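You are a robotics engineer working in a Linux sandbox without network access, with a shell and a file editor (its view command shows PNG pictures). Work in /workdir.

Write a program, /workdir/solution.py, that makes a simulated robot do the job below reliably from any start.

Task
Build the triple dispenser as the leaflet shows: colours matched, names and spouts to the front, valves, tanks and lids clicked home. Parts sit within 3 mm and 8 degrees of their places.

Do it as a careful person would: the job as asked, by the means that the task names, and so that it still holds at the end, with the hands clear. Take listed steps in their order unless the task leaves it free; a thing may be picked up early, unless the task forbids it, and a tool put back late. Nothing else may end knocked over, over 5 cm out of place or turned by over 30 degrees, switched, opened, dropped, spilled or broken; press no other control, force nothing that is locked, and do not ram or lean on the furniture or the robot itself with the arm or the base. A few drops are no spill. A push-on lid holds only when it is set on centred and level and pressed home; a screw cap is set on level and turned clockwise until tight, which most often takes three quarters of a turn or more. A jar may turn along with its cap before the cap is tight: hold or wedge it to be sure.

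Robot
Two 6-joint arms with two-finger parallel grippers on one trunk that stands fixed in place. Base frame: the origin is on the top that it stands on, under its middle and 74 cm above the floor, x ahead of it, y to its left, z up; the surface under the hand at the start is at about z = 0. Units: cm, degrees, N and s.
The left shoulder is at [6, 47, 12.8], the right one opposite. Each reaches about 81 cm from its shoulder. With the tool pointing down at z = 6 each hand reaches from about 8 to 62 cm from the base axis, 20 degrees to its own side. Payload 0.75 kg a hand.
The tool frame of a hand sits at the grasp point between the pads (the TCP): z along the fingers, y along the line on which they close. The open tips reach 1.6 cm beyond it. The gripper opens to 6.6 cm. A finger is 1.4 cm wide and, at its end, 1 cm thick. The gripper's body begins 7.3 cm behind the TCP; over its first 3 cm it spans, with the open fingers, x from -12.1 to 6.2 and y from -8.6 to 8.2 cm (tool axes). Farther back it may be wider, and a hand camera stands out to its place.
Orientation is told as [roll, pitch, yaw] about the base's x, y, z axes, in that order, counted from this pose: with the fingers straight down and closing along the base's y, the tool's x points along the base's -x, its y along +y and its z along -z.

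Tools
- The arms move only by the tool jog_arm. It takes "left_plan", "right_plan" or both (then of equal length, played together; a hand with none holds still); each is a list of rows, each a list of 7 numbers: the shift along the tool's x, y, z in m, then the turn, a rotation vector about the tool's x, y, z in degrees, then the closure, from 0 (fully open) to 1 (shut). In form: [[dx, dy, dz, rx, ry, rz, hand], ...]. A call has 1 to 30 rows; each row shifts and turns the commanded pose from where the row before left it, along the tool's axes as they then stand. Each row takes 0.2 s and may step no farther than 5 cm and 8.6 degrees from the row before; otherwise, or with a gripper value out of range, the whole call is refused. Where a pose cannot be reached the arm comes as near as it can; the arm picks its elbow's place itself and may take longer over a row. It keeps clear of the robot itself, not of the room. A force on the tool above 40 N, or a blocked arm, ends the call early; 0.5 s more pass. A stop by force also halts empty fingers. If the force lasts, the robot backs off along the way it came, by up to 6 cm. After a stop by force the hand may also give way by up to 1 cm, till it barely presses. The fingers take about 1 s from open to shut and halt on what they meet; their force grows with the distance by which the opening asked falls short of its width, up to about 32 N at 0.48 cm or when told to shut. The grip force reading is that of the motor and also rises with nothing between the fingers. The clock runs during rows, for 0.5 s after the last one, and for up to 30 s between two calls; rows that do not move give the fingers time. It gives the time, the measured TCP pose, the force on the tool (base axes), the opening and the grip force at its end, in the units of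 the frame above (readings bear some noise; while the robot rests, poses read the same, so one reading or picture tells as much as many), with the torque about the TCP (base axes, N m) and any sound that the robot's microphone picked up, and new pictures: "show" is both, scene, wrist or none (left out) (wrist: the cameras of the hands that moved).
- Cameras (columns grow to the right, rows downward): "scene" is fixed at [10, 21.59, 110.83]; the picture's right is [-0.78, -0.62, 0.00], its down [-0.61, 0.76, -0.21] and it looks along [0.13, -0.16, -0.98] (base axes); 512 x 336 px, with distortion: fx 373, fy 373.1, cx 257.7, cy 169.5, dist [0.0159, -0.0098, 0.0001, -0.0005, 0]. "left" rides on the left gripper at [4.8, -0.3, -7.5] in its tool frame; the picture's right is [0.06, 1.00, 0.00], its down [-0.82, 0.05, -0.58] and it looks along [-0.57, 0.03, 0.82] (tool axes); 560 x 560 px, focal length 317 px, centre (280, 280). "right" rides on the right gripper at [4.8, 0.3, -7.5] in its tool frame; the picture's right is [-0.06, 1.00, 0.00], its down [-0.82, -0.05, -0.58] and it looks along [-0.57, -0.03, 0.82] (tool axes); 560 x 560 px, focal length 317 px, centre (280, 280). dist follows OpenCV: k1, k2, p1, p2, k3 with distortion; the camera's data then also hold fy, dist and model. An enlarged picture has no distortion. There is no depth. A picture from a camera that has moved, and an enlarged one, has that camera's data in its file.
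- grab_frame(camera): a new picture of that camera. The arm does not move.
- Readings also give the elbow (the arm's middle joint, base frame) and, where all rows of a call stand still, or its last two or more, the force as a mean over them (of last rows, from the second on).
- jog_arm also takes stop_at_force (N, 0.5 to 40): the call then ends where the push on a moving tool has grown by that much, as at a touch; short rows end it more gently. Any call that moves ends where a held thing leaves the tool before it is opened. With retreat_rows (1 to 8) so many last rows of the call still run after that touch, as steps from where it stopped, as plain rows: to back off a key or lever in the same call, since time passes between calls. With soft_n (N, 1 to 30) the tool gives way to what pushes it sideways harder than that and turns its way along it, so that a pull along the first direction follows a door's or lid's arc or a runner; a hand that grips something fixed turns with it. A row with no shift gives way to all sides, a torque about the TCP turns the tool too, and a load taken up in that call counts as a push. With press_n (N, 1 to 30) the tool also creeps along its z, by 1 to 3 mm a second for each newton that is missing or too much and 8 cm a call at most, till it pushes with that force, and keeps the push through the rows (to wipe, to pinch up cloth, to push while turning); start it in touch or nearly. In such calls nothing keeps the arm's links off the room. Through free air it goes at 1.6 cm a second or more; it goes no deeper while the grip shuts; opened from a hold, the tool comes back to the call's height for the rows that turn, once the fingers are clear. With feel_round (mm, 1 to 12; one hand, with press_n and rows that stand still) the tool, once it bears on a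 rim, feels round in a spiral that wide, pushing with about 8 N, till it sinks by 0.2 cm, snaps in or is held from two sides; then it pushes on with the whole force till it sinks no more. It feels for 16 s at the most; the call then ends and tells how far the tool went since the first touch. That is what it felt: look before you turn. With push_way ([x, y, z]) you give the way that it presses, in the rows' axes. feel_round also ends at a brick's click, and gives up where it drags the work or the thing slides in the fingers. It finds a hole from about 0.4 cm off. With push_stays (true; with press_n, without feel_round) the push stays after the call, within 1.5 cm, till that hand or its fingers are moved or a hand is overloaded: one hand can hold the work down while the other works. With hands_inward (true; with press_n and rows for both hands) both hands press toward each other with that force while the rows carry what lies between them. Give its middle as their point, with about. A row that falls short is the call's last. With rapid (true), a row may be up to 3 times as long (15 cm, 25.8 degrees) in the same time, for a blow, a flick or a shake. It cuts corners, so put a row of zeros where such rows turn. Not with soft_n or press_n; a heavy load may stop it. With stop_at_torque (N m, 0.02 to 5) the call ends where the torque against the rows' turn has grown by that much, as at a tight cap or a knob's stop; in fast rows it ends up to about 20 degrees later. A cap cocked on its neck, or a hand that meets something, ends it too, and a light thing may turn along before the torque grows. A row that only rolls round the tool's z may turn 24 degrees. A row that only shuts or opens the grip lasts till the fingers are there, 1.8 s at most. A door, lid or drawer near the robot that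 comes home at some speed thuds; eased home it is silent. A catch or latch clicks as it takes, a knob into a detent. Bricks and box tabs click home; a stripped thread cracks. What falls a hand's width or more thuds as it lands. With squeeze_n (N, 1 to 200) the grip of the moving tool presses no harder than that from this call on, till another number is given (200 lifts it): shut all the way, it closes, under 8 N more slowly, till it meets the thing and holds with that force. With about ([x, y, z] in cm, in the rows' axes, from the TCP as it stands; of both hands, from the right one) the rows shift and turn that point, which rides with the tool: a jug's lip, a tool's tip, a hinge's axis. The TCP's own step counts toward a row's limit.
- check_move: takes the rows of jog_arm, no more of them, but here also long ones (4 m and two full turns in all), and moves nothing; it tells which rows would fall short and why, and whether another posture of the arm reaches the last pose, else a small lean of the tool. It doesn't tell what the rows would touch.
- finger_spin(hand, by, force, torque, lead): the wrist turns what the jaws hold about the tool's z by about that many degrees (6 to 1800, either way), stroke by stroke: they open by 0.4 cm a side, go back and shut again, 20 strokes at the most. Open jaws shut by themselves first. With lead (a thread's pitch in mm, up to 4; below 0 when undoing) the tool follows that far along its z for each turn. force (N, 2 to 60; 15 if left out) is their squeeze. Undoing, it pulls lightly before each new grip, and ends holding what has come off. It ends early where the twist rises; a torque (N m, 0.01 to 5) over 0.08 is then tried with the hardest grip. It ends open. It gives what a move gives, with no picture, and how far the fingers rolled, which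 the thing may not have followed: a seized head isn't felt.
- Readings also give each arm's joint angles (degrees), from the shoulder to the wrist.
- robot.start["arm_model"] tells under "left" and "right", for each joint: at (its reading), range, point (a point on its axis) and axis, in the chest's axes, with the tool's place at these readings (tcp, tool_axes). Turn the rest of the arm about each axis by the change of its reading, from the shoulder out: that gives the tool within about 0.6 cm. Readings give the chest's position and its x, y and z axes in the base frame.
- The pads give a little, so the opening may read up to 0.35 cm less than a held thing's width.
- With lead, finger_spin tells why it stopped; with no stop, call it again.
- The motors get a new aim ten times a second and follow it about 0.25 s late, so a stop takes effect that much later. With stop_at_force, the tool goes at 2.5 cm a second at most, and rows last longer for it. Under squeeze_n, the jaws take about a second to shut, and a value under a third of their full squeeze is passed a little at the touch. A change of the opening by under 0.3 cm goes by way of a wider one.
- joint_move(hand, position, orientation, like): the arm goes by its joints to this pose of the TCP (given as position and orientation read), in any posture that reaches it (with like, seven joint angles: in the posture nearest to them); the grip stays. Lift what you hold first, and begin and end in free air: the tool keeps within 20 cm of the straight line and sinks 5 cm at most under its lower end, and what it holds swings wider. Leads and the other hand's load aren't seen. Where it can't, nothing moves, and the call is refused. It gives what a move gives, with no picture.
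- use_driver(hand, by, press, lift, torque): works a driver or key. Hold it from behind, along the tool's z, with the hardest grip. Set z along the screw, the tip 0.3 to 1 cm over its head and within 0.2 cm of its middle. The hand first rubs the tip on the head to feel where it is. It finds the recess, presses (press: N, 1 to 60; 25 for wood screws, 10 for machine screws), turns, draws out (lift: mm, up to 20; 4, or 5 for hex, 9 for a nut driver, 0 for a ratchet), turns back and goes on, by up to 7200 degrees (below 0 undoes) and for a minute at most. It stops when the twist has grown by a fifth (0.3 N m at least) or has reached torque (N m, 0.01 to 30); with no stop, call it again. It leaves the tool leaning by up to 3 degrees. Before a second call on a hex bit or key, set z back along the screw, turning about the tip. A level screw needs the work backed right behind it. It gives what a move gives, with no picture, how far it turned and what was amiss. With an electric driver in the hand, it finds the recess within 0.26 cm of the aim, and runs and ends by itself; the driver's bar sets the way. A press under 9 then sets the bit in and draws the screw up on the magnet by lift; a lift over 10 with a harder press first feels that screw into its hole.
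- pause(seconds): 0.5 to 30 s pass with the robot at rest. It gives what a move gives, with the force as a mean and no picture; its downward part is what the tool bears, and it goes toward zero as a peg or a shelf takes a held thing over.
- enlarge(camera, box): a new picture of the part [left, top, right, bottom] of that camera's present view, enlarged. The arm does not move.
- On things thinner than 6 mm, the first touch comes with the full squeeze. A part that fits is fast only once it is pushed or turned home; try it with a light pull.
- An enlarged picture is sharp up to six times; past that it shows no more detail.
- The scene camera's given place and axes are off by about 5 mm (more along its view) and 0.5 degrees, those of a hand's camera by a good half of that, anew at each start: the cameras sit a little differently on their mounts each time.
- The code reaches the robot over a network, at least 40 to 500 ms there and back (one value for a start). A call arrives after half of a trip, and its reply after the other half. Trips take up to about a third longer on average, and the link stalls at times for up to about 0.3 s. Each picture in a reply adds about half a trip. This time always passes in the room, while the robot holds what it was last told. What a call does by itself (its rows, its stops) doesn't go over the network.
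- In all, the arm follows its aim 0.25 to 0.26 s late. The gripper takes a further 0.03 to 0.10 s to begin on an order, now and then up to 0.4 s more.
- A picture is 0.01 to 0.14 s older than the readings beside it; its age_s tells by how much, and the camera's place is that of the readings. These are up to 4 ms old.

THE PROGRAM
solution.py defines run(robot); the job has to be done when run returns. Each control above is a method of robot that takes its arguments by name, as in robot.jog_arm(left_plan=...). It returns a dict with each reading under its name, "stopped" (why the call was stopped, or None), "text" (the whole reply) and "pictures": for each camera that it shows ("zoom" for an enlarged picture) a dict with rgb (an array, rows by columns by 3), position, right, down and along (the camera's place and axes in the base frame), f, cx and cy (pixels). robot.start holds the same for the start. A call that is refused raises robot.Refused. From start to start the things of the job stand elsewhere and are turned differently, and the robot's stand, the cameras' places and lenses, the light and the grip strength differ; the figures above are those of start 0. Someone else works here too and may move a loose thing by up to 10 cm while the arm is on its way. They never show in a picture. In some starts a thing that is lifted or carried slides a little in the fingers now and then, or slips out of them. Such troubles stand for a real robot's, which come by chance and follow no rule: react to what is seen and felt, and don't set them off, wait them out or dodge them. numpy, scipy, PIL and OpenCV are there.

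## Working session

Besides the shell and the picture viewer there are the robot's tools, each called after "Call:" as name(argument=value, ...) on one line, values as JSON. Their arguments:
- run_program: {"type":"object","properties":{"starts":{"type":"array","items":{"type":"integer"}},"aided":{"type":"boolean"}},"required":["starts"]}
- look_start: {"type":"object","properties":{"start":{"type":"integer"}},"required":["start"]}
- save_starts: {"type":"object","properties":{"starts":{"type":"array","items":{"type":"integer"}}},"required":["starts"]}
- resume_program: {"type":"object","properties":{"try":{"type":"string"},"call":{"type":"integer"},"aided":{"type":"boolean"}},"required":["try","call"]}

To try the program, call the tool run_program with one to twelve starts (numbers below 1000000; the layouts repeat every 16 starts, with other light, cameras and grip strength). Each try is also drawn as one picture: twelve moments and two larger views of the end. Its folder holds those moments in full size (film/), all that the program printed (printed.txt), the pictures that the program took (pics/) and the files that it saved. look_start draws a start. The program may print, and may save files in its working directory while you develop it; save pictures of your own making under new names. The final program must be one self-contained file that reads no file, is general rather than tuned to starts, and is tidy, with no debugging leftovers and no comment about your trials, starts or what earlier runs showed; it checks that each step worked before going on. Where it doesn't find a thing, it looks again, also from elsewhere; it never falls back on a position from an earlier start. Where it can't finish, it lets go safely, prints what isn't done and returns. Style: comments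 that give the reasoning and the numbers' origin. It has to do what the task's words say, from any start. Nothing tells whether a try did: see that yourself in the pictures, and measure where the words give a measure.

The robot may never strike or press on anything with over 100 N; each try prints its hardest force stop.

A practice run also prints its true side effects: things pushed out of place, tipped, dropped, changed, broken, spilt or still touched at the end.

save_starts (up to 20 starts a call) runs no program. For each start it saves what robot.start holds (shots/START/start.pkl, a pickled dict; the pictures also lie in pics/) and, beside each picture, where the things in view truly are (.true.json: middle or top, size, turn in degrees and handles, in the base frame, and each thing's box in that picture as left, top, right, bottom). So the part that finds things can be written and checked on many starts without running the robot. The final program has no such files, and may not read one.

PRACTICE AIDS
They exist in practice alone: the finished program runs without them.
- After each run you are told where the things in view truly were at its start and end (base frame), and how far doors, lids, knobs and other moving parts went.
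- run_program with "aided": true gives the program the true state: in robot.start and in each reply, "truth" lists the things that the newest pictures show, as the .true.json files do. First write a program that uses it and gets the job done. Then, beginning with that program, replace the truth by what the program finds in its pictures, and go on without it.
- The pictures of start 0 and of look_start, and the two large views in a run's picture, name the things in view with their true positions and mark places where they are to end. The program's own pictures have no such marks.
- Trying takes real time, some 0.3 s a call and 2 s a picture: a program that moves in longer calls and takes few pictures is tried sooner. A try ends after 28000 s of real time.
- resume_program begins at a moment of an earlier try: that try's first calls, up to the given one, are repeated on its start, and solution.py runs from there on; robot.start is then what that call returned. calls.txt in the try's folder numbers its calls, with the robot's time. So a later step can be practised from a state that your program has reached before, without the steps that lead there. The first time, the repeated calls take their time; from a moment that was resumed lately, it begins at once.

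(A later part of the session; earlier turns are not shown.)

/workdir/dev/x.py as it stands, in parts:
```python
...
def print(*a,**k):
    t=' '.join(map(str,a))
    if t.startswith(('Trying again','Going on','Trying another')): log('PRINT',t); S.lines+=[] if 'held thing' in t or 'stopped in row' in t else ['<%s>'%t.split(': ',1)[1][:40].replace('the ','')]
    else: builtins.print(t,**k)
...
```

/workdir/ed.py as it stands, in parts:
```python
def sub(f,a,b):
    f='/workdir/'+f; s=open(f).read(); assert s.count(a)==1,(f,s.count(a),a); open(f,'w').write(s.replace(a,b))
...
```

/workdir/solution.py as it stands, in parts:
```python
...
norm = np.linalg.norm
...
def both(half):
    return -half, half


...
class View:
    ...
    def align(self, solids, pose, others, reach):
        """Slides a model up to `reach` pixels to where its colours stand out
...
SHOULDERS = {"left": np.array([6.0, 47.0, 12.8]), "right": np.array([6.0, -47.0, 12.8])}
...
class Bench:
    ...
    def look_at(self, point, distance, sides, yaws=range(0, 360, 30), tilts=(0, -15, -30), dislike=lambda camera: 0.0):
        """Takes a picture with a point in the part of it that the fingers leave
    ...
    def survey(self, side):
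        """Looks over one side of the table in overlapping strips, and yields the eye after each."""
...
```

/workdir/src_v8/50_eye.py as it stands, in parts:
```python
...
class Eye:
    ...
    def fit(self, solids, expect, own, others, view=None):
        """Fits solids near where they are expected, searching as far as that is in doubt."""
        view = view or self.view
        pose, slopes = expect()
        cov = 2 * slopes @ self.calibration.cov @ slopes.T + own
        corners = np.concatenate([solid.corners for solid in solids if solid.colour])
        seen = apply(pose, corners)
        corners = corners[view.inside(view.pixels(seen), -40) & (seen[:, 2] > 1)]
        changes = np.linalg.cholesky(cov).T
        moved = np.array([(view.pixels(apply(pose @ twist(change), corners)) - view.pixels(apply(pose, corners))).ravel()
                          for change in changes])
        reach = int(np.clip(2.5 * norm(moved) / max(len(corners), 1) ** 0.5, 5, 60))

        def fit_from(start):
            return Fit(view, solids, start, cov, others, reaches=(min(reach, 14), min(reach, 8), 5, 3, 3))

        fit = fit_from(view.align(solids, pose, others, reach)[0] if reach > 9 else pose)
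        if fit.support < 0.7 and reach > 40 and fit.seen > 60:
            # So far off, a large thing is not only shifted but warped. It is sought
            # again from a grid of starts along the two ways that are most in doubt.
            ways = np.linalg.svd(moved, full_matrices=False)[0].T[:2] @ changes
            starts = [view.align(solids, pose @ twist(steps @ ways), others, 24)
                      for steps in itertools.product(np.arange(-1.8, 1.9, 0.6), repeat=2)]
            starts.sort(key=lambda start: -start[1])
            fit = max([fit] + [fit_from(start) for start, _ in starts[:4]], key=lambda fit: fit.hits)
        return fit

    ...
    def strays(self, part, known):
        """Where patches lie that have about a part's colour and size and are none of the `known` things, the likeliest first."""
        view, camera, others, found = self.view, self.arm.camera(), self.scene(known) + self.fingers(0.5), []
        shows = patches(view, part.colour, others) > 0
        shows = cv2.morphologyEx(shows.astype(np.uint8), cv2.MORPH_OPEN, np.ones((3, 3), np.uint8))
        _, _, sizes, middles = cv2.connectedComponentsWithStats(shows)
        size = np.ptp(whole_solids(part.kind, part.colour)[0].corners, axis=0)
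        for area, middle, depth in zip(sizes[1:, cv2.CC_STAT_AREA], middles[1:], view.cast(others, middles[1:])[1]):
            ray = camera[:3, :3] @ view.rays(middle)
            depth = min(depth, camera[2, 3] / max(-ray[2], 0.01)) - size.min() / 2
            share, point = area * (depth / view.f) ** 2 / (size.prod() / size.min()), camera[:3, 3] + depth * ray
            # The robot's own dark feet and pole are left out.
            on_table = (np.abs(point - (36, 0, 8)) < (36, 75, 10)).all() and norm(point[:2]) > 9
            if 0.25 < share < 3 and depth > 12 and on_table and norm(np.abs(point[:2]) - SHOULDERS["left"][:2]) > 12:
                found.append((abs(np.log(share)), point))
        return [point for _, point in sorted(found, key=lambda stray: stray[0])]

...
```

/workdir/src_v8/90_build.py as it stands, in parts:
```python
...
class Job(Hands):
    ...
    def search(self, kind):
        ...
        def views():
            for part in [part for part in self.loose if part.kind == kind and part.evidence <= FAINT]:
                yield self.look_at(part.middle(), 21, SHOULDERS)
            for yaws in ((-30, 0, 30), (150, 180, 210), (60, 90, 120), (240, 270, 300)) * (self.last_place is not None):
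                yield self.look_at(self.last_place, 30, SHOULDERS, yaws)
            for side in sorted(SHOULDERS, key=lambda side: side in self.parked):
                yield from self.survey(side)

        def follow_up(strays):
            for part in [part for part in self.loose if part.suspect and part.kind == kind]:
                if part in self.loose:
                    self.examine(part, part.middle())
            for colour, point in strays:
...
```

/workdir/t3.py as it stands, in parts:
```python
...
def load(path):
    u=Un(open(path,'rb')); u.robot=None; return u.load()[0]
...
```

```bash
cd /workdir && grep -n "def robot_solids" -A14 src/20_models.py; ls runs/068_start263/film runs/068_start263/*.pkl runs/068_start264/*.pkl runs/068_start269/*.pkl; grep -n "SNAPSHOT" runs/068_start26[349]/detail.txt runs/068_start26[349]/printed.txt; cat dev/full.py | head -150
```

```text
109:def robot_solids():
110-    """The camera pole and the arms' feet."""
111-    solids = [Solid(lathe((6, 0), (6, 4), (3.5, 8), (3.5, 50), n=12))]
112-    for y in both(47):
113-        solids += [Solid(lathe(*rings, n=12) + (6, y, 0)) for rings in (((11.5, 0), (11.5, 1.5)), ((8, 0), (7, 18)))]
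114-    return solids
115-
116-
117-class Thing:
118-    """A part or a piece of the surroundings, and where it is."""
119-
120-    def __init__(self, kind, colour, pose, solids=None):
121-        self.kind, self.colour, self.pose = kind, colour, pose
122-        self.solids = solids or part_solids(kind, colour)
123-        self.corners = np.concatenate([solid.corners for solid in self.solids])
runs/068_start263/state_lid.pkl
runs/068_start263/state_plate.pkl
runs/068_start263/state_seal.pkl
runs/068_start263/state_strainer.pkl
runs/068_start263/state_tank.pkl
runs/068_start263/state_valve.pkl
runs/068_start263/x0216.pkl
runs/068_start263/x0729.pkl
runs/068_start263/x0741.pkl
runs/068_start264/state_plate.pkl
runs/068_start264/state_valve.pkl
runs/068_start264/x0196.pkl
runs/068_start264/x0210.pkl
runs/068_start269/state_plate.pkl
runs/068_start269/x0177.pkl
runs/068_start269/x0194.pkl
runs/068_start269/x0211.pkl
runs/068_start269/x0228.pkl
runs/068_start269/x0245.pkl
runs/068_start269/x0262.pkl
runs/068_start269/x0279.pkl
runs/068_start269/x0296.pkl
runs/068_start269/x0313.pkl

runs/068_start263/film:
00_0s.png
01_58s.png
02_97s.png
03_170s.png
04_276s.png
05_428s.png
06_589s.png
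07_806s.png
08_998s.png
09_1234s.png
10_1447s.png
11_1747s.png
runs/068_start263/detail.txt:28:SNAPSHOT plate 48
runs/068_start263/detail.txt:153:SNAPSHOT valve 145
runs/068_start263/detail.txt:287:SNAPSHOT seal 275
runs/068_start263/detail.txt:429:SNAPSHOT tank 390
runs/068_start263/detail.txt:575:SNAPSHOT strainer 505
runs/068_start263/detail.txt:679:SNAPSHOT lid 595
runs/068_start264/detail.txt:29:SNAPSHOT plate 47
runs/068_start264/detail.txt:147:SNAPSHOT valve 144
runs/068_start269/detail.txt:31:SNAPSHOT plate 50


# ---- development logging ----
import time, traceback
np.set_printoptions(precision=2, suppress=True, linewidth=190, floatmode='fixed')
DETAIL=open('detail.txt','w')
import builtins
def log(*a): builtins.print(*a,file=DETAIL,flush=True)
class S: clock=0; n=0; ctx=None; quiet=0; calls=0; reply={}; truth=[]; note=[]
def bgr(view): return np.clip(view.image[:,:,::-1]*160,0,255).astype(np.uint8).copy()
def overlay(view,fit):
    im=bgr(view)
    for s in fit.solids:
        Q=apply(fit.pose,s.corners)
        if Q[:,2].min()>.3 and s.colour: cv2.polylines(im,[(cv2.convexHull(view.pixels(Q).astype(np.float32))*16).astype(np.int32)],True,(0,0,255),1,cv2.LINE_AA,4)
    for t,ok in zip(fit.targets,fit.on_edge): cv2.circle(im,tuple(int(round(a)) for a in t),1,(0,255,255) if ok else (255,0,255),-1)
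    return im
def wrapm(cls,name):
    def deco(f):
        old=getattr(cls,name); setattr(cls,name,lambda self,*a,**k: f(old,self,*a,**k))
    return deco
FITS=[]
@wrapm(Fit,'__init__')
def _(old,self,*a,**k): old(self,*a,**k); FITS.append(self); del FITS[:-40]
def show(tag,f):
    S.n+=1; cv2.imwrite('o%03d.jpg'%S.n,overlay(f.view,f),[1,80]); log('      fit',S.n,tag,'c%d'%S.calls,f.seen,'%.2f'%f.support,f.change,np.sqrt(np.diag(f.cov))[:3])
T0=time.time(); CAP=62
class Proxy:
    def __init__(s,r): s.r=r; s.start=r.start; s.Refused=r.Refused
    def __getattr__(s,n):
        def call(**k):
            if time.time()-T0>CAP*60: raise TimeoutError('cap')
            r=getattr(s.r,n)(**k); S.calls+=1; S.truth=r.get('truth') or S.truth
            if 'clock' in r: S.clock=r['clock']; S.reply=r
            if r.get('heard'): log('   HEARD',r['heard'],'c%d'%S.calls); S.note.append(r['heard'])
            if n=='jog_arm' and (r['stopped'] or 'out of reach' in r['text']): log('   TEXT c%d'%S.calls,r['stopped'],re.findall('out of reach.*',r['text']))
            return r
        return call
@wrapm(Arm,'approach')
def _(old,self,goal,point,*a):
    S.ctx=goal,point; log('  approach',a,'from',-self.error(goal,point)); old(self,goal,point,*a)
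@wrapm(Arm,'lower')
def _(old,self,goal,point,*a):
    S.ctx=goal,point; log('  lower',np.round(a,2),'from',-self.error(goal,point),'drag %.1f'%self.drag); r=old(self,goal,point,*a)
    if not r: log('  blocked')
    return r
@wrapm(Arm,'nudge')
def _(old,self,step):
    old(self,step); F=S.reply.get(self.side+'_mean force') or [0]
    log('    c%d'%(S.calls),-self.error(*S.ctx),'F',np.round(F,1),'step',step[:5])
@wrapm(Arm,'press')
def _(old,self,p,d,most):
    log('  press',most); r=old(self,p,d,most); log('  pressed',r)
    if hasattr(d,'__code__') and 'stuck' in d.__code__.co_freevars: S.note.append('wedge%d'%r)
    return r
@wrapm(Arm,'ease')
def _(old,self,p):
    f=self.force; old(self,p)
    if f!=self.force: log('  eased',f,self.force); S.note.append('ease%.0f>%.0f'%(f,self.force))
@wrapm(Bench,'cross')
def _(old,self,side,goal):
    try: old(self,side,goal)
    except Trouble as e:
        if 'clear way' in str(e):
            log('NOWAY',side,self.arms[side].pose()[:3,3],goal[:3,3],self.held)
            with open('noway_%d.pkl'%S.calls,'wb') as f: Pk(f).dump((self,side,goal))
        raise
@wrapm(Arm,'tap')
def _(old,self,goal,p,d,depths):
    log('  tap'); S.tap=1; S.ctx=goal,p; old(self,goal,p,d,depths); S.tap=0
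@wrapm(Arm,'send')
def _(old,self,rows,**k):
    old(self,rows,**k)
    if getattr(S,'tap',0) and len(rows)>4: log('    push c%d'%S.calls,-self.error(*S.ctx)); S.note.append('.')
@wrapm(Hands,'seated')
def _(old,self,eye,part):
    r=old(self,eye,part)
    show('seated %s %.2f'%(part.kind,r),FITS[-1])
    if r>.7 and not (part.kind in Ear.FRAILTY and r<2): S.lines[-1]+=' seat=%.1f'%r
    return r
@wrapm(View,'coverage')
def _(old,self,*a): r=old(self,*a); log('      coverage %.2f'%r); return r
@wrapm(Bench,'calibrate')
def _(old,self,*a): r=old(self,*a); show('base %s'%r,FITS[-1]); return r
@wrapm(Hands,'measure')
def _(old,self,eye,part,d):
    try: old(self,eye,part,d)
    finally: show('table',FITS[-1])
@wrapm(Hands,'measure_held')
def _(old,self,eye,*a,**k):
    p=self.held.pose; del FITS[:]; r=old(self,eye,*a,**k); FITS and show('held',FITS[0])
    if len(FITS)>1: show('sought',max(FITS[1:],key=lambda f:f.hits*f.support)); S.note.append('sought')
    log('      held moved',untwist(inv(pinch(self.held.kind))@self.held.pose@inv(p)@pinch(self.held.kind)),'w',eye.arm.opening,r); return r
@wrapm(Hands,'sight')
def _(old,self,eye,*a):
    if not a: S.note.append('try')
    old(self,eye,*a)
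@wrapm(Job,'look_round')
def _(old,self):
    old(self); print('base',self.calibration.state[:4],'n',len(self.loose),'least',round(self.loose[-1].evidence),'fronts?',sum(not p.front_known for p in self.loose),'t',S.clock)
    log('white',[e.white for e in self.eyes.values()],'leaflet',[t.pose[:2,3] for t in self.surroundings[1:]])
    for p in self.sightings: log(p,p.pose[:3,3],round(heading(p.pose)),round(p.evidence),p.front_known,p in self.loose)
@wrapm(Hands,'press_top')
def _(old,self,part,d): log(' = press_top',part,'c%d'%S.calls); S.note.append('TOP'+part.kind[0]); return old(self,part,d)
@wrapm(Hands,'press_below')
def _(old,self,part): log(' = press_below',part,'c%d'%S.calls); S.note.append('PINCH'+part.column[0]+'.'+part.kind[0]); old(self,part)
@wrapm(Hands,'reach_over')
def _(old,self,*a): r=old(self,*a); log('  over',r[0].side,r[1],r[0].q); return r
@wrapm(Job,'secure')
def _(old,self):
    S.note=[]; old(self)
    if S.note: S.lines[-1]+=' | '+' '.join(S.note)+(' OWED' if self.unclicked() else ''); log('SECURED',S.lines[-1])
@wrapm(Hands,'shove')
def _(old,self,part,move):
    log('\n== shove',part,part.middle(),move.side,move.tilt,(move.goal-part.pose)[:3,3],'c%d'%S.calls); S.lines.append('SHOVE'); old(self,part,move)
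S.lines=[]
def near_truth(part,p):
    c=[t for t in S.truth if part.kind in t['name']]
    t=min(c,key=lambda t:norm(np.subtract(t['centre'],p)),default=None)
    return t and (t['centre'],t.get('tilt'))
SHOTS=[]
@wrapm(Shot,'__init__')
def _(old,self,*a): old(self,*a); SHOTS.append(self)
@wrapm(Bench,'examine')
def _(old,self,part,near):
    del SHOTS[:]; log(' = examine',part,near,'c%d'%S.calls); r=old(self,part,near)
    mid=apply(part.pose,(0,0,part.corners[:,2].max()/2)); tilt=angle_between(part.pose[:3,2],(0,0,1))
    log('   examined',r,len(SHOTS),'middle',mid,'tilt %.0f'%tilt,'resting',part.resting,'fallen',part.fallen,'front',part.front_known,'truth',near_truth(part,mid))
    S.lines.append('X%.0f%s'%(tilt,'' if part.resting else '^') if r else 'X-')
    ims=[]
    for sh in SHOTS:
        im=bgr(sh.view)
        for s in part.solids:
            Q=apply(inv(sh.camera)@part.pose,s.corners)
            cv2.polylines(im,[(cv2.convexHull(sh.view.pixels(Q).astype(np.float32))*16).astype(np.int32)],True,(0,0,255),1,cv2.LINE_AA,4)
        ims.append(cv2.resize(im,(380,380),interpolation=cv2.INTER_AREA))
    if ims: pickle.dump((part.kind,part.colour,near,near_truth(part,mid),[(cv2.imencode('.jpg',(sh.view.image*100).clip(0,255).astype(np.uint8),[1,97])[1],sh.view.f,sh.view.centre,sh.camera,[((s.corners,s.colour,s.hole,s.pale),p) for s,p in sh.others]) for sh in SHOTS]),open('x%04d.pkl'%S.calls,'wb'))
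    if ims: cv2.imwrite('x%04d.jpg'%S.calls,np.hstack(ims),[1,80])
    return r
_fp=find_pose
def find_pose(*a):
    r=_fp(*a); log('      find_pose score %.2f resting %s lead %.1f'%(r[0],r[1],r[3])); return r
@wrapm(Job,'carry')
def _(old,self,part,move,column=None):
    S.note=[]; t0=S.clock; log('\n==',part,part.pose[:2,3],move.side,'tilt',move.tilt,'cost %.1f'%move.cost,'->',column or move.goal[:2,3],'t%.0f c%d'%(S.clock,S.calls),inverse(move.goal@move.grasp,move.side))
    try: old(self,part,move,column)
    except Trouble as e: log('TROUBLE',e,S.note); S.lines.append('!%s c%d %s'%(part.kind[:3],S.calls,' '.join(n for n in S.note if n not in ('try','sought')))); raise
    n=S.note.count('try')
    line='%s %s%d%s %s'%((part.colour[0]+'.' if part.kind not in PLAIN else '')+part.kind[:3],move.side[0],move.tilt,' x%d'%n if n>1 else '' if column else ' relay',' '.join(n for n in S.note if n not in ('try','sought')))
    S.lines.append(line.strip()); log('DONE',line)
```

```bash
cd /workdir && python3 - <<'P'
from PIL import Image
import glob
ims=[]
for s in (263,264):
    fs=sorted(glob.glob(f'runs/068_start{s}/film/*'))
    print(fs[-3:])
    ims.append(Image.open(fs[-1]).convert('RGB'))
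W=sum(i.width for i in ims);H=max(i.height for i in ims)
o=Image.new('RGB',(W,H));x=0
for i in ims:o.paste(i,(x,0));x+=i.width
o.thumbnail((1500,900));o.save('v/near.png');print(o.size)
P
```

```text
['runs/068_start263/film/09_1234s.png', 'runs/068_start263/film/10_1447s.png', 'runs/068_start263/film/11_1747s.png']
['runs/068_start264/film/09_818s.png', 'runs/068_start264/film/10_966s.png', 'runs/068_start264/film/11_1084s.png']
(1280, 400)
```

View /workdir/v/near.png

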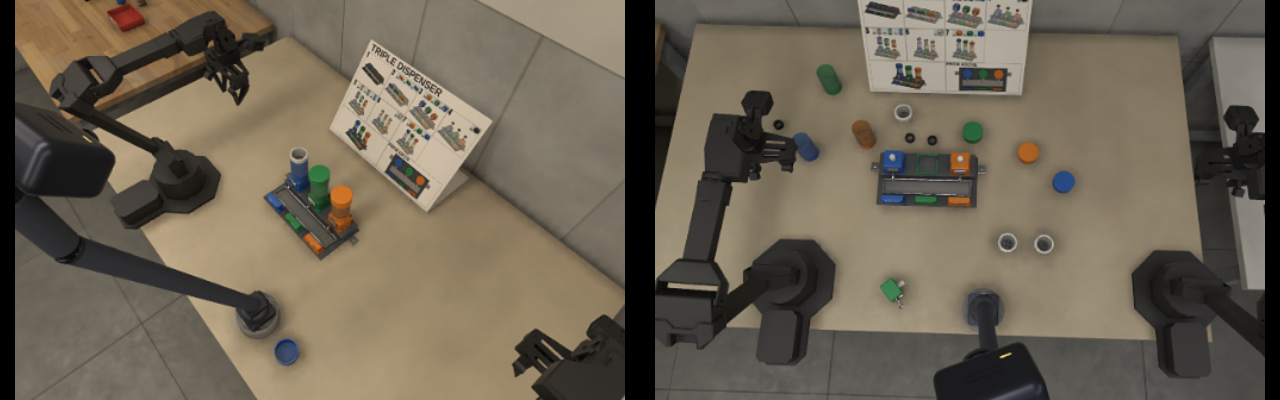

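```bash
cd /workdir && sed -n 150,220p dev/full.py; grep -n "def patches" -A22 src/55_fallen.py; grep -n "def find_pose" -A75 src/55_fallen.py; grep -n "INJECT" runs/068_start26[349]/detail.txt
```

```text
    S.lines.append(line.strip()); log('DONE',line)
import pickle,sys,types
sys.modules['sol']=types.ModuleType('sol')
for _c in (Job,Ear,Arm,Eye,View,Thing,Solid,Calibration): _c.__module__='sol'; setattr(sys.modules['sol'],_c.__name__,_c)
class Pk(pickle.Pickler):
    def persistent_id(s,o): return 'robot' if isinstance(o,Proxy) else 'img' if isinstance(o,np.ndarray) and o.ndim==3 and o.shape[0]>300 else None
class Un(pickle.Unpickler):
    def persistent_load(s,k): return s.robot if k=='robot' else np.ones((560,560,3),np.float32)
@wrapm(Job,'advance')
def _(old,self,kind):
    if len(self.open_columns(kind))==3:
        with open('state_%s.pkl'%kind,'wb') as f: Pk(f).dump((self,S.calls))
        log('SNAPSHOT',kind,S.calls)
    old(self,kind)
import builtins
def print(*a,**k):
    t=' '.join(map(str,a))
    if t.startswith(('Trying again','Going on','Trying another')): log('PRINT',t); S.lines+=[] if 'held thing' in t or 'stopped in row' in t else ['<%s>'%t.split(': ',1)[1][:40].replace('the ','')]
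    else: builtins.print(t,**k)
def run(robot):
    resumed=robot.start.get('clock')!=0
    if resumed:
        u=Un(open(open('/workdir/resume.txt').read().strip(),'rb')); u.robot=Proxy(robot); job,S.calls=u.load(); job.look_round=lambda:None
    else: job=Job(Proxy(robot))
    try:
        try: job.build()
        except (Trouble, robot.Refused) as trouble: print(f"Giving up: {trouble}.")
        job.finish()
    except Exception as e:
        log(traceback.format_exc()); print('CRASH',repr(e)[:200])
    log('LINES','; '.join(S.lines)); print('; '.join(l for l in S.lines if not re.fullmatch(r'[a-z.]+ [lr]-?\d+( x2| relay)?( snap)?( \| TOP.[ .]*snap \.)?',l))); print('owed',len(job.unclicked()),'%.3f'%max(job.ear.odds.values()),'cpu %.0f'%time.process_time())
74:def patches(view, colour, others):
75-    """1 where a view shows a colour, -1 where not, and 0 where one of these (solid, pose) would."""
76-    like = likeness(view.image, "pale" if colour == "white" else colour)
77-    shows = like > 0.3
78-    if colour == "black":
79-        # The base is nearly as dark as a seal, and so is a coloured part in the shade.
80-        bare = view.mask([(solid, pose) for solid, pose in others if not solid.colour])
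81-        bare &= ~view.mask([(solid, pose) for solid, pose in others if solid.colour])
82-        shows = (like > 0.55 + 0.4 * bare) & (np.max([likeness(view.image, other) for other in COLOURS], 0) < 0.45)
83-    alike = [(solid, pose) for solid, pose in others if solid.colour == colour or (solid.pale and colour == "white")]
84-    unknown = ~view.mask(alike, grow=1)
85-    return np.where(binary_fill_holes(shows & unknown), 1, -1.0 * unknown).astype(np.float32)
86-
87-
88-def find_middle(shots, part, near):
89-    """The place near a point that most pictures vote for."""
90-    steps = np.arange(-5, 5.1, 0.4)
91-    grid = np.stack(np.meshgrid(steps, steps, steps, indexing="ij"), -1) + near
92-    votes = sum(shot.vote(grid) for shot in shots) * (grid[..., 2] > 0) - len(shots) * (grid[..., 2] <= 0)
93-    return grid.reshape(-1, 3)[gaussian_filter(votes, np.ptp(part.corners, axis=0).mean() / 2, mode="nearest").argmax()]
94-
95-
96-def find_outline(shots, part, near):
190:def find_pose(shots, part, near, axis):
191-    """Gives a score, whether the part rests on the table, its pose, and by how much its marks lead those of
192-    any other pose. Its axis is expected along `axis`, whose length weighs like that many marks."""
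193-    score, resting, pose, poses = find_outline(shots, part, near)
194-    middle = shift(z=3.6 / 2 if part.kind == "valve" else part.corners[:, 2].max() / 2)
195-    twins = [middle @ turn(x=flip) @ turn(z=spin) @ inv(middle)
196-             for flip in (0, 180) for spin in range(0, 360, {"plate": 180, "valve": 90}.get(part.kind, 360))]
197-    # Nothing reaches into the table.
198-    scores = np.array([sum(marks(shot, part, seen @ twin) for shot, seen in zip(shots, poses)) + (pose @ twin)[:3, 2] @ axis
199-                       - 9 * (part.lowest(pose @ twin) < -1) for twin in twins])
200-    return score, resting, pose @ twins[scores.argmax()], scores.max() - np.sort(scores)[-2]
runs/068_start263/detail.txt:201:   INJECT travel 2 13 [27.22 29.71 14.43] c199
runs/068_start263/detail.txt:821:   INJECT travel 14 20 [31.71 23.52 21.42] c717
runs/068_start264/detail.txt:195:   INJECT travel 5 13 [33.57 18.26 13.31] c186
runs/068_start269/detail.txt:153:   INJECT travel 16 23 [27.01 10.24 12.31] c151
```

```bash
cd /workdir && cat > e.py <<'P'
from ed import *
sub('src/50_eye.py','''        fit = fit_from(view.align(solids, pose, others, reach)[0] if reach > 9 else pose)
''','''        fit = fit_from(view.align(solids, pose, others, reach)[0] if reach > 9 else pose)
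        if fit.support < 0.45 and reach > 9:
            # The sliding is blind to a thing that lies on another, as in the drip tray.
            fit = max(fit, fit_from(pose), key=lambda fit: fit.hits)
''')
sub('src/50_eye.py','''(np.abs(point - (36, 0, 8)) < (36, 75, 10)).all() and norm(point[:2]) > 9''','''(np.abs(point - (33, 0, 8)) < (39, 75, 10)).all() and norm(point[:2]) > 7''')
sub('src/90_build.py','''                yield from self.survey(side)

''','''                yield from self.survey(side)
            # What has fallen may also have rolled towards the robot, between the pole and an arm's foot.
            for y in both(20):
                yield self.look_at((3, y, 0), 34, SHOULDERS, (-30, 0, 30))

''')
P
python3 e.py && python3 build.py && awk 'length>130' solution.py | wc -l && python3 -m pyflakes solution.py 2>&1 | head; grep -n "def both" -A3 solution.py; sed -n 186,260p runs/068_start264/detail.txt | cut -c1-170
```

```text
0
python3.13: No module named pyflakes
122:def both(half):
123-    return -half, half
124-
125-
--
1639:    def bother(place):
1640-        """A rough guess: arms work best 28 to 50 cm from their shoulders, and with room round the part."""
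1641-        reaches = [norm(place - SHOULDERS[side][:2]) for side in sides]
1642-        gap = room.distance(np.array([[*place, 0.5], [*place, 5]]), 4.0)
  approach (0.6,) from [ 0.12  0.21  4.09 -0.09 -0.34  0.34]
    c177 [0.00 0.10 3.11 0.00 0.19 0.44] F [0.20 0.10 3.00] step [ 0.02  1.44  0.88 -0.55 -2.16]
    c178 [-0.01 -0.04  2.29 -0.16  0.18  0.24] F [0.90 0.00 2.90] step [-0.00  1.32  0.91 -0.18 -2.30]
    c179 [-0.06 -0.06  1.46 -0.21  0.23  0.25] F [0.20 0.10 2.50] step [-0.00  1.32  0.95  0.07 -2.27]
    c180 [-0.10  0.01  0.62 -0.26  0.33 -0.14] F [-0.40 -0.70  2.80] step [-0.00  1.47  0.89  0.20 -2.36]
  lower [0.05 0.60 0.60] from [-0.10  0.01  0.62 -0.26  0.33 -0.14] drag 3.0
    c181 [ 0.02  0.03 -0.00 -0.32 -0.14 -0.22] F [ 0.10 -0.00  2.70] step [ 0.00  1.13  0.47  0.13 -1.62]
      fit 53 held c184 153 0.81 [-0.02  0.01  0.01 -0.14  1.37  0.27] [0.02 0.01 0.01]
      held moved [-0.03  0.02 -0.01  0.14  1.37 -0.27] w 4.52 True
   INJECT travel 5 13 [33.57 18.26 13.31] c186
TROUBLE the held thing left the tool ['DROP:travel']
PRINT Trying again: the held thing left the tool.
 = examine green valve [60.60 21.97  6.31] c190
      fit 54 base False c192 7 1.00 [ 0.08  0.02 -0.05  0.03 -0.10  0.04] [0.15 0.28 0.16]
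      fit 55 base False c195 0 0.00 [0.00 0.00 0.00 0.00 0.00 0.00] [0.22 0.27 0.18]
      find_pose score 0.14 resting False lead 0.6
   examined False 2 middle [63.41 22.59  1.75] tilt 168 resting False fallen False front False truth ([35.2, 6.5, 5.4], 0)
 = examine green valve [60.01  3.37  7.24] c203
      fit 56 base False c205 92 0.93 [ 0.01  0.02 -0.06 -0.07 -0.09 -0.01] [0.11 0.06 0.13]
      fit 57 base False c209 0 0.00 [0.00 0.00 0.00 0.00 0.00 0.00] [0.41 0.43 0.45]
      find_pose score 0.05 resting False lead 0.0
   examined False 2 middle [63.61  0.70  5.57] tilt 90 resting False fallen False front False truth ([35.2, 6.5, 5.4], 0)

== blue valve [32.20 52.99] left tilt -8 cost 0.8 -> blue t418 c235 [-39.78   8.50 113.82   6.61  51.76 -44.31]
      fit 58 table c237 93 1.00 [ 0.15 -0.04 -0.24 -0.24  0.51 -0.06] [0.02 0.02 0.04]
      fit 59 table c239 121 1.00 [ 0.16 -0.02 -0.11 -0.26  0.42 -0.08] [0.02 0.02 0.02]
  approach (0.6,) from [ 0.06  0.00  3.94  0.11 -0.44  0.24]
    c240 [-0.02 -0.03  3.12  0.04  0.19  0.18] F [0.30 0.50 3.40] step [ 0.08  1.14  0.79  0.00 -1.69]
    c241 [ 0.02 -0.02  2.37  0.08  0.21  0.13] F [ 0.60 -0.00  2.70] step [ 0.00  1.13  0.86  0.04 -2.08]
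    c242 [-0.05 -0.07  1.49 -0.00  0.13  0.04] F [0.70 0.10 3.00] step [ 0.00  1.19  0.93  0.01 -2.22]
    c243 [-0.04  0.01  0.60  0.32  0.17 -0.07] F [0.60 0.60 2.80] step [ 0.00  1.40  0.74  0.12 -2.20]
  lower [0.05 0.60 0.60] from [-0.04  0.01  0.60  0.32  0.17 -0.07] drag 3.4
    c244 [-0.02 -0.02  0.04  0.37  0.27 -0.10] F [0.40 0.70 2.50] step [-0.00  0.90  0.44 -0.09 -1.38]
      fit 60 held c247 167 0.88 [-0.05 -0.01  0.01 -0.48  1.38  0.21] [0.01 0.01 0.01]
      held moved [-0.00  0.01 -0.01  0.45  1.38 -0.27] w 4.49 True
      fit 61 base True c249 218 0.97 [-0.04  0.01 -0.03 -0.05  0.15 -0.17] [0.02 0.01 0.02]
      fit 62 held c249 157 0.92 [-0.02 -0.01  0.01 -0.11  0.15 -0.02] [0.01 0.01 0.01]
      held moved [ 0.02 -0.01 -0.01  0.12  0.15  0.00] w 4.49 True
  approach (1.6,) from [-0.04  0.12  3.62  0.28  0.36 -0.05]
    c250 [-0.02  0.07  3.03  0.29  0.31 -0.03] F [ 0.80 -0.60  2.30] step [-0.00  0.55  0.72 -0.02 -1.50]
    c251 [-0.04  0.00  2.26 -0.03  0.14 -0.16] F [ 0.30 -0.50  1.80] step [-0.00  0.55  0.81  0.06 -1.57]
    c252 [-0.08 -0.02  1.66 -0.14  0.16 -0.13] F [ 0.80 -0.20  2.00] step [-0.00  0.62  0.61  0.19 -1.25]
      fit 63 base True c253 181 0.97 [ 0.01 -0.00 -0.04 -0.05  0.10  0.03] [0.02 0.01 0.04]
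      fit 64 held c253 291 0.90 [-0.00 -0.01  0.02 -0.08 -0.22 -0.04] [0.01 0.01 0.01]
      held moved [ 0.01 -0.00 -0.02  0.08 -0.22  0.02] w 4.49 True
  lower [0.50 0.37 0.60] from [-0.11  0.00  1.67 -0.17  0.01 -0.17] drag 2.3
    c254 [-0.06 -0.09  1.38 -0.19 -0.01 -0.30] F [ 0.50 -0.80  1.90] step [-0.00  0.47  0.18  0.19 -0.59]
    c255 [-0.08 -0.04  0.84 -0.21  0.02 -0.44] F [ 0.70 -1.00  2.10] step [ 0.00  0.39  0.29  0.28 -0.59]
    c256 [ 0.04 -0.02  0.53 -0.02 -0.23 -0.03] F [ 0.50 -0.80  2.10] step [-0.00  0.42  0.18  0.22 -0.51]
  lower [0.15 0.40] from [ 0.04 -0.02  0.53 -0.02 -0.23 -0.03] drag 2.3
    c257 [ 0.01  0.00  0.17 -0.03 -0.21 -0.16] F [ 0.80 -1.00  2.00] step [ 0.00  0.39  0.32  0.09 -0.70]
  press 14
    c258 [ 0.01  0.03  0.02  0.07 -0.13  0.05] F [ 1.00 -1.10  2.20] step [-0.00  0.17  0.15 -0.01 -0.06]
   HEARD snap c259
    c259 [ 0.01  0.02 -0.04  0.17 -0.13 -0.03] F [ 2.20 -1.10  3.70] step [-0.00  0.17  0.15 -0.01 -0.06]
  pressed True
DONE b.val l-8 snap
PRINT Trying again: no valve is to be seen.
PRINT Trying again: no valve is to be seen.
PRINT Trying again: no valve is to be seen.
PRINT Trying again: no valve is to be seen.
PRINT Trying again: no valve is to be seen.
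PRINT Trying again: no valve is to be seen.
PRINT Trying again: no valve is to be seen.
PRINT Trying again: no valve is to be seen.
LINES o.pla l0; b.pla l0; g.pla r-32 x2; o.val l0 snap; !val c188 DROP:travel; X-; X-; b.val l-8 snap; <no valve is to be seen.>; <no valve is to be seen.>; <no valve is 
```

```bash
cd /workdir && cat src/40_arm.py | sed -n 1,300p
```

```text
# ---------------------------------------------------------------------------
# The arms. Joints: waist, shoulder, elbow, forearm roll, wrist pitch, tool
# roll. Link lengths and ranges are those of robot.start["arm_model"].
# ---------------------------------------------------------------------------

SHOULDERS = {"left": np.array([6.0, 47.0, 12.8]), "right": np.array([6.0, -47.0, 12.8])}
UPPER_ARM, FOREARM, HAND = np.array([6.0, 0.0, 30.0]), 30.0, 19.97
JOINT_AXES = (2, 1, 1, 2, 1, 2)
DOWN = frame(rotation=np.diag([-1.0, 1.0, -1.0]))    # the tool at roll = pitch = yaw = 0


class Trouble(Exception):
    """A step did not go as meant, and may be tried again."""


def tool_at(x, y, z, yaw=0.0, tilt=0.0):
    return shift(x, y, z) @ turn(z=yaw) @ turn(y=tilt) @ DOWN


def links(q, side):
    """The frame of each joint after it has turned, and last the tool's."""
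    pose, frames = frame(SHOULDERS[side]), []
    offsets = (0, 0, 0), (0, 0, 0), UPPER_ARM, (0, 0, FOREARM), (0, 0, 0), (0, 0, 0)
    for angle, axis, offset in zip(q, JOINT_AXES, offsets):
        pose = pose @ frame(offset, rot(np.eye(3)[axis] * angle))
        frames.append(pose)
    return frames + [pose @ shift(z=HAND)]


def forward(q, side):
    return links(q, side)[-1]


def jacobian(q, side):
    """The tool's twist, in its own axes, for a degree of each joint."""
    *joints, tool = links(q, side)
    return np.array([adjoint(inv(tool) @ joint)[:, 3 + axis] for joint, axis in zip(joints, JOINT_AXES)]).T


def inverse(pose, side):
    """The joint angles for a tool pose, elbow up, or None beyond the reach."""
    x, y, z = pose[:3, 3] - HAND * pose[:3, 2] - SHOULDERS[side]
    upper, span = norm(UPPER_ARM), norm((x, y, z))
    bend = (span ** 2 - upper ** 2 - FOREARM ** 2) / (2 * upper * FOREARM)
    if abs(bend) >= 1:
        return None
    bend, crook = np.arccos(bend), np.arctan2(UPPER_ARM[0], UPPER_ARM[2])
    lean = np.arctan2(np.hypot(x, y), z) - np.arctan2(FOREARM * np.sin(bend), upper + FOREARM * np.cos(bend))
    arm = np.degrees([np.arctan2(y, x), lean - crook, bend + crook])
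    rest = (rot((0, 0, arm[0])) @ rot((0, arm[1] + arm[2], 0))).T @ pose[:3, :3]
    return np.r_[arm, np.degrees([np.arctan2(rest[1, 2], rest[0, 2]), np.arccos(np.clip(rest[2, 2], -1, 1)),
                                  np.arctan2(rest[2, 1], -rest[2, 0])])]


def lifted(pose, height, side):
    """The joints that hold the tool this much higher. Where that is out of
    reach, the hand leans back towards its shoulder just as far as needed."""
    outward = (pose[:3, 3] - SHOULDERS[side]) * (1, 1, 0)
    axis = np.cross(outward, (0, 0, 1)) / norm(outward)
    for lean in range(0, 64, 4):
        q = inverse(frame(pose[:3, 3] + (0, 0, height), rot(axis * lean) @ pose[:3, :3]), side)
        if q is not None and q[2] > 24 and q[4] < 123 and abs(q[5]) < 171:
            return q
    return None


def picture_pose(picture):
    axes = np.c_[picture["right"], picture["down"], picture["along"]]
    return frame(picture["position"], Rotation.from_matrix(axes).as_matrix())


def read_pose(reading, side):
    turned = Rotation.from_euler("xyz", reading[side + "_orientation"], degrees=True)
    return frame(reading[side + "_position"], turned.as_matrix()) @ DOWN


class Calibration:
    """A Kalman filter for what the readings do not tell: the dispenser's place
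    (x, y, z, heading) and, for each arm, the offsets of its joints, their
    momentary play and how its camera sits on the hand."""

    BASE = slice(0, 4)
    OFFSETS = {"left": slice(4, 10), "right": slice(22, 28)}
    PLAY = {"left": slice(10, 16), "right": slice(28, 34)}
    MOUNT = {"left": slice(16, 22), "right": slice(34, 40)}
    PLAY_SIGMA = np.array([0.1, 0.12, 0.12, 0.2, 0.2, 0.2])

    def __init__(self):
        # Most of the 2 to 6 degrees that a hand is off come from its wrist.
        arm = [1.0, 1.0, 1.0, 2.8, 2.0, 2.5, *self.PLAY_SIGMA, 0.25, 0.25, 0.35, 0.3, 0.3, 0.3]
        self.state, self.cov = np.zeros(40), spread(3, 3, 0.2, 3, *arm, *arm)

    def base(self):
        return shift(*self.state[:3]) @ turn(z=self.state[3])

    def offsets(self, side):
        return self.state[self.OFFSETS[side]] + self.state[self.PLAY[side]]

    def moved(self, side, travel):
        """The play of a joint is partly forgotten as the arm moves."""
        keep = np.ones(40)
        keep[self.PLAY[side]] = np.exp(-(np.abs(travel) + 0.3 * np.abs(travel).max()) / 25 - 0.01)
        self.state *= keep
        self.cov *= np.outer(keep, keep)
        self.cov[self.PLAY[side], self.PLAY[side]] += np.diag((1 - keep[self.PLAY[side]] ** 2) * self.PLAY_SIGMA ** 2)

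    def update(self, expect, fit, own):
        """Takes in a fit. `expect()` gives the pose that the state predicts for
        it and how that changes with the state; `own` is the covariance of what
        the state does not cover."""
        weight = fit.information @ np.linalg.inv(np.eye(6) + own @ fit.information)
        before = self.state.copy()
        for _ in range(3):
            pose, slopes = expect()
            gain = self.cov @ slopes.T @ np.linalg.solve(np.eye(6) + weight @ slopes @ self.cov @ slopes.T, weight)
            self.state = before + gain @ (untwist(inv(pose) @ fit.pose) + slopes @ (self.state - before))
        self.cov -= gain @ slopes @ self.cov
        self.cov = (self.cov + self.cov.T) / 2


class Ear:
    """Follows the catches by ear: one that takes says "snap", one that lets go "pop". A sound does not
    tell which catch it was, so there are odds for each set of (kind, column) that may be the fast ones."""

    # How readily each catch lets go. A valve's has the whole column for a lever.
    FRAILTY = {"valve": 1.0, "tank": 0.05, "lid": 0.01}
    UNLIKELY = 0.02     # that a hand disturbs another column, or that a loose catch withstands a full push
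    MISSED = 0.004      # that the microphone misses a click

    def __init__(self):
        self.odds = {frozenset(): 1.0}
        self.work = STEPS[0], None      # the kind and column that a hand works at, or has last worked at
        self.snaps = 0

    def weigh(self, outcomes):
        """Bayes' rule: `outcomes(fast)` lists what may have become of a set, each with its likelihood."""
        odds = collections.Counter()
        for fast, chance in self.odds.items():
            for after, likelihood in outcomes(fast):
                odds[after] += chance * likelihood
        total = sum(odds.values())
        self.odds = {fast: chance / total for fast, chance in odds.items()}

    def takings(self, fast):
        """What a push may make of a set. It reaches a catch through parts that lie loose, but hardly through a fast one."""
        (top, column), likelihood = self.work, 1.0
        for kind in STEPS[STEPS.index(top)::-1]:
            if (kind, column) in fast:
                likelihood *= self.UNLIKELY
            elif kind in self.FRAILTY:
                yield fast | {(kind, column)}, likelihood

    def losses(self, fast):
        for kind, column in fast:
            yield fast - {(kind, column)}, self.FRAILTY[kind] * (1 if column == self.work[1] else self.UNLIKELY)

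    def hear(self, reply):
        for sound in re.findall("snap|pop", reply.get("heard") or ""):
            self.snaps += sound == "snap"
            self.weigh(lambda fast: [(fast, self.MISSED), *(self.takings if sound == "snap" else self.losses)(fast)])

    def note_silence(self):
        """A full push has brought no click: most likely there was nothing loose under it."""
        def outcomes(fast):
            takings = list(self.takings(fast))
            yield fast, self.UNLIKELY ** sum(likelihood for _, likelihood in takings)
            yield from ((after, likelihood * self.MISSED) for after, likelihood in takings)

        self.weigh(outcomes)

    def doubt(self, kind, column):
        """The chance that a part is not fast."""
        return sum(chance for fast, chance in self.odds.items() if (kind, column) not in fast)

    def is_fast(self, kind, column):
        return self.doubt(kind, column) < 0.1

    def listen(self):
        """A function that tells whether a catch has taken since now."""
        start = self.snaps
        return lambda: self.snaps > start


class Arm:
    """One arm. Poses are true ones, as far as the calibration knows them; `q`
    are the joint angles as read and `command` those that the motors aim at."""

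    # Weight keeps each joint this far from its aim, before it is measured.
    SAG = np.array([0.0, -0.45, -0.1, 0.0, 0.0, 0.0])
    # Torque for a degree between aim and joint, in N cm, as the force readings give it in a push on the table.
    STIFFNESS = np.array([300.0, 560.0, 470.0, 150.0, 130.0, 40.0])
    # On the way down, friction reads as an upward force of about 3 N that wavers by 1 N; a rise of 2.5 N is a touch.
    DRAG, TOUCH = 3.0, 2.5

    def __init__(self, robot, side, calibration, ear):
        self.robot, self.side, self.calibration, self.ear = robot, side, calibration, ear
        self.q, self.closure = inverse(read_pose(robot.start, side), side), 0.0
        self.take(robot.start)
        self.sag, self.way = self.SAG.copy(), np.zeros(6)
        self.drag = self.DRAG       # as read in the present descent
        self.command = self.q + self.sag
        self.nominal_mount = inv(read_pose(robot.start, side)) @ picture_pose(robot.start["pictures"][side])

    def take(self, reply):
        self.opening = reply[self.side + "_grip_width"]
        self.force = (reply.get(self.side + "_mean force") or reply[self.side + "_contact_force"])[2]
        self.ear.hear(reply)
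        self.is_read_at(read_pose(reply, self.side))

    def is_read_at(self, pose):
        q = inverse(pose, self.side)
        self.calibration.moved(self.side, q - self.q)
        self.q = q

    def true_joints(self):
        return self.q + self.calibration.offsets(self.side)

    def pose(self):
        return forward(self.true_joints(), self.side)

    def mount(self):
        return self.nominal_mount @ twist(self.calibration.state[Calibration.MOUNT[self.side]])

    def camera(self):
        return self.pose() @ self.mount()

    def joints_for(self, pose):
        q = inverse(pose, self.side)
        if q is None:
            raise Trouble(f"the {self.side} hand does not reach that far")
        return q - self.calibration.offsets(self.side)

    def levers(self, point):
        """How a degree of each joint shifts this point of the tool and turns the tool, in the robot's axes."""
        axes = self.pose()[:3, :3]
        return adjoint(frame(-axes @ point, axes)) @ jacobian(self.true_joints(), self.side)

    def band(self, q):
        """How far friction keeps each joint behind its aim; the shoulder's grows with its load."""
        reach = norm((forward(q, self.side)[:3, 3] - SHOULDERS[self.side])[:2])
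        return np.array([0.06, 0.35 + 0.0165 * reach, 0.48, 0.14, 0.26, 0.17])

    def steps(self, postures):
        """The rows from each of these postures to the next."""
        poses = [forward(q, self.side) for q in postures]
        changes = [untwist(inv(a) @ b) for a, b in zip(poses, poses[1:])]
        return [[*(change[:3] / 100).tolist(), *change[3:].tolist(), self.closure] for change in changes]

    def rows(self, commands):
        """Rows that lead the aim through these joint angles, evenly in each
        joint, and at most nine tenths of the longest allowed."""
        rows = []
        for command in commands:
            count = int(np.abs(command - self.command).max() / 10) + 1
            while True:
                more = self.steps(np.linspace(self.command, command, count + 1))
                size = max(max(norm(row[:3]) / 0.045, norm(row[3:6]) / 7.7) for row in more)
                if size <= 1:
                    break
                count = max(count + 1, int(count * size))
            rows, self.command = rows + more, command
        return rows

    def still(self, count):
        return [[0, 0, 0, 0, 0, 0, self.closure]] * count

    def send(self, rows, **options):
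        """Plays rows. If they are cut short, the robot aims at where it stands."""
        for first in range(0, len(rows), 30):
            reply = self.robot.jog_arm(**{self.side + "_plan": rows[first:first + 30]}, **options)
            self.take(reply)
            short = re.search("out of reach.*", reply["text"])
            if reply["stopped"] or short:
                self.command, self.sag, self.way = self.q.copy(), self.SAG.copy(), np.zeros(6)
                raise Trouble(f"the {self.side} arm ended early: {reply['stopped'] or short.group()}")

    def rest(self):
        """Gives fingers that have lost their hold the time to shut."""
        self.take(self.robot.pause(seconds=1))

    def may_go(self, pose):
        """Whether the robot's guard against meeting itself lets the hand come down to a pose."""
        postures = np.linspace(self.command, self.joints_for(shift(z=4) @ pose), 5)
        reply = self.robot.check_move(**{self.side + "_plan": self.steps([*postures, self.joints_for(pose)])})
        self.ear.hear(reply)
        return "robot's body" not in reply["text"]

    def follow(self, waypoints):
        """Moves through joint waypoints, leading each joint by its friction."""
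        commands, last, start = [], self.q, self.q
        for q in waypoints:
            self.way = np.where(np.abs(q - last) > 0.03, np.sign(q - last), self.way)
            commands.append(q + self.sag + self.way * self.band(q))
            last = q
        self.send(self.rows(commands) + self.still(2))
        if np.abs(last - self.q).max() > 3:
            # That is more than friction or weight can do: the aim is not where it was thought to be.
            self.command = self.command + self.q - last
```

```bash
cd /workdir && cp -r src src_v9 && cp solution.py solution_v9.py && python3 - <<'P'
import pickle,runpy,glob,os
os.chdir('/tmp/mock')
st=pickle.load(open(sorted(glob.glob('/workdir/shots/*/start.pkl'))[0],'rb'))
class R:
    start=st
    class Refused(Exception): pass
    def __getattr__(s,n): return lambda **k: dict(st,stopped=None,text='')
runpy.run_path('/workdir/solution.py')['run'](R())
P
grep -nE "open\(|pickle|truth|import " solution.py
```

```text
Giving up: 'zoom'.
Not done: blue plate, green plate, orange plate, blue valve, green valve, orange valve, blue seal, green seal, orange seal, blue tank, green tank, orange tank, blue strainer, green strainer, orange strainer, blue lid, green lid, orange lid.
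9:import collections
10:import functools
11:import itertools
12:import re
14:import cv2
15:import numpy as np
16:from scipy.linalg import block_diag
17:from scipy.ndimage import binary_fill_holes, gaussian_filter
18:from scipy.optimize import lsq_linear
19:from scipy.spatial import ConvexHull
20:from scipy.spatial.transform import Rotation
```

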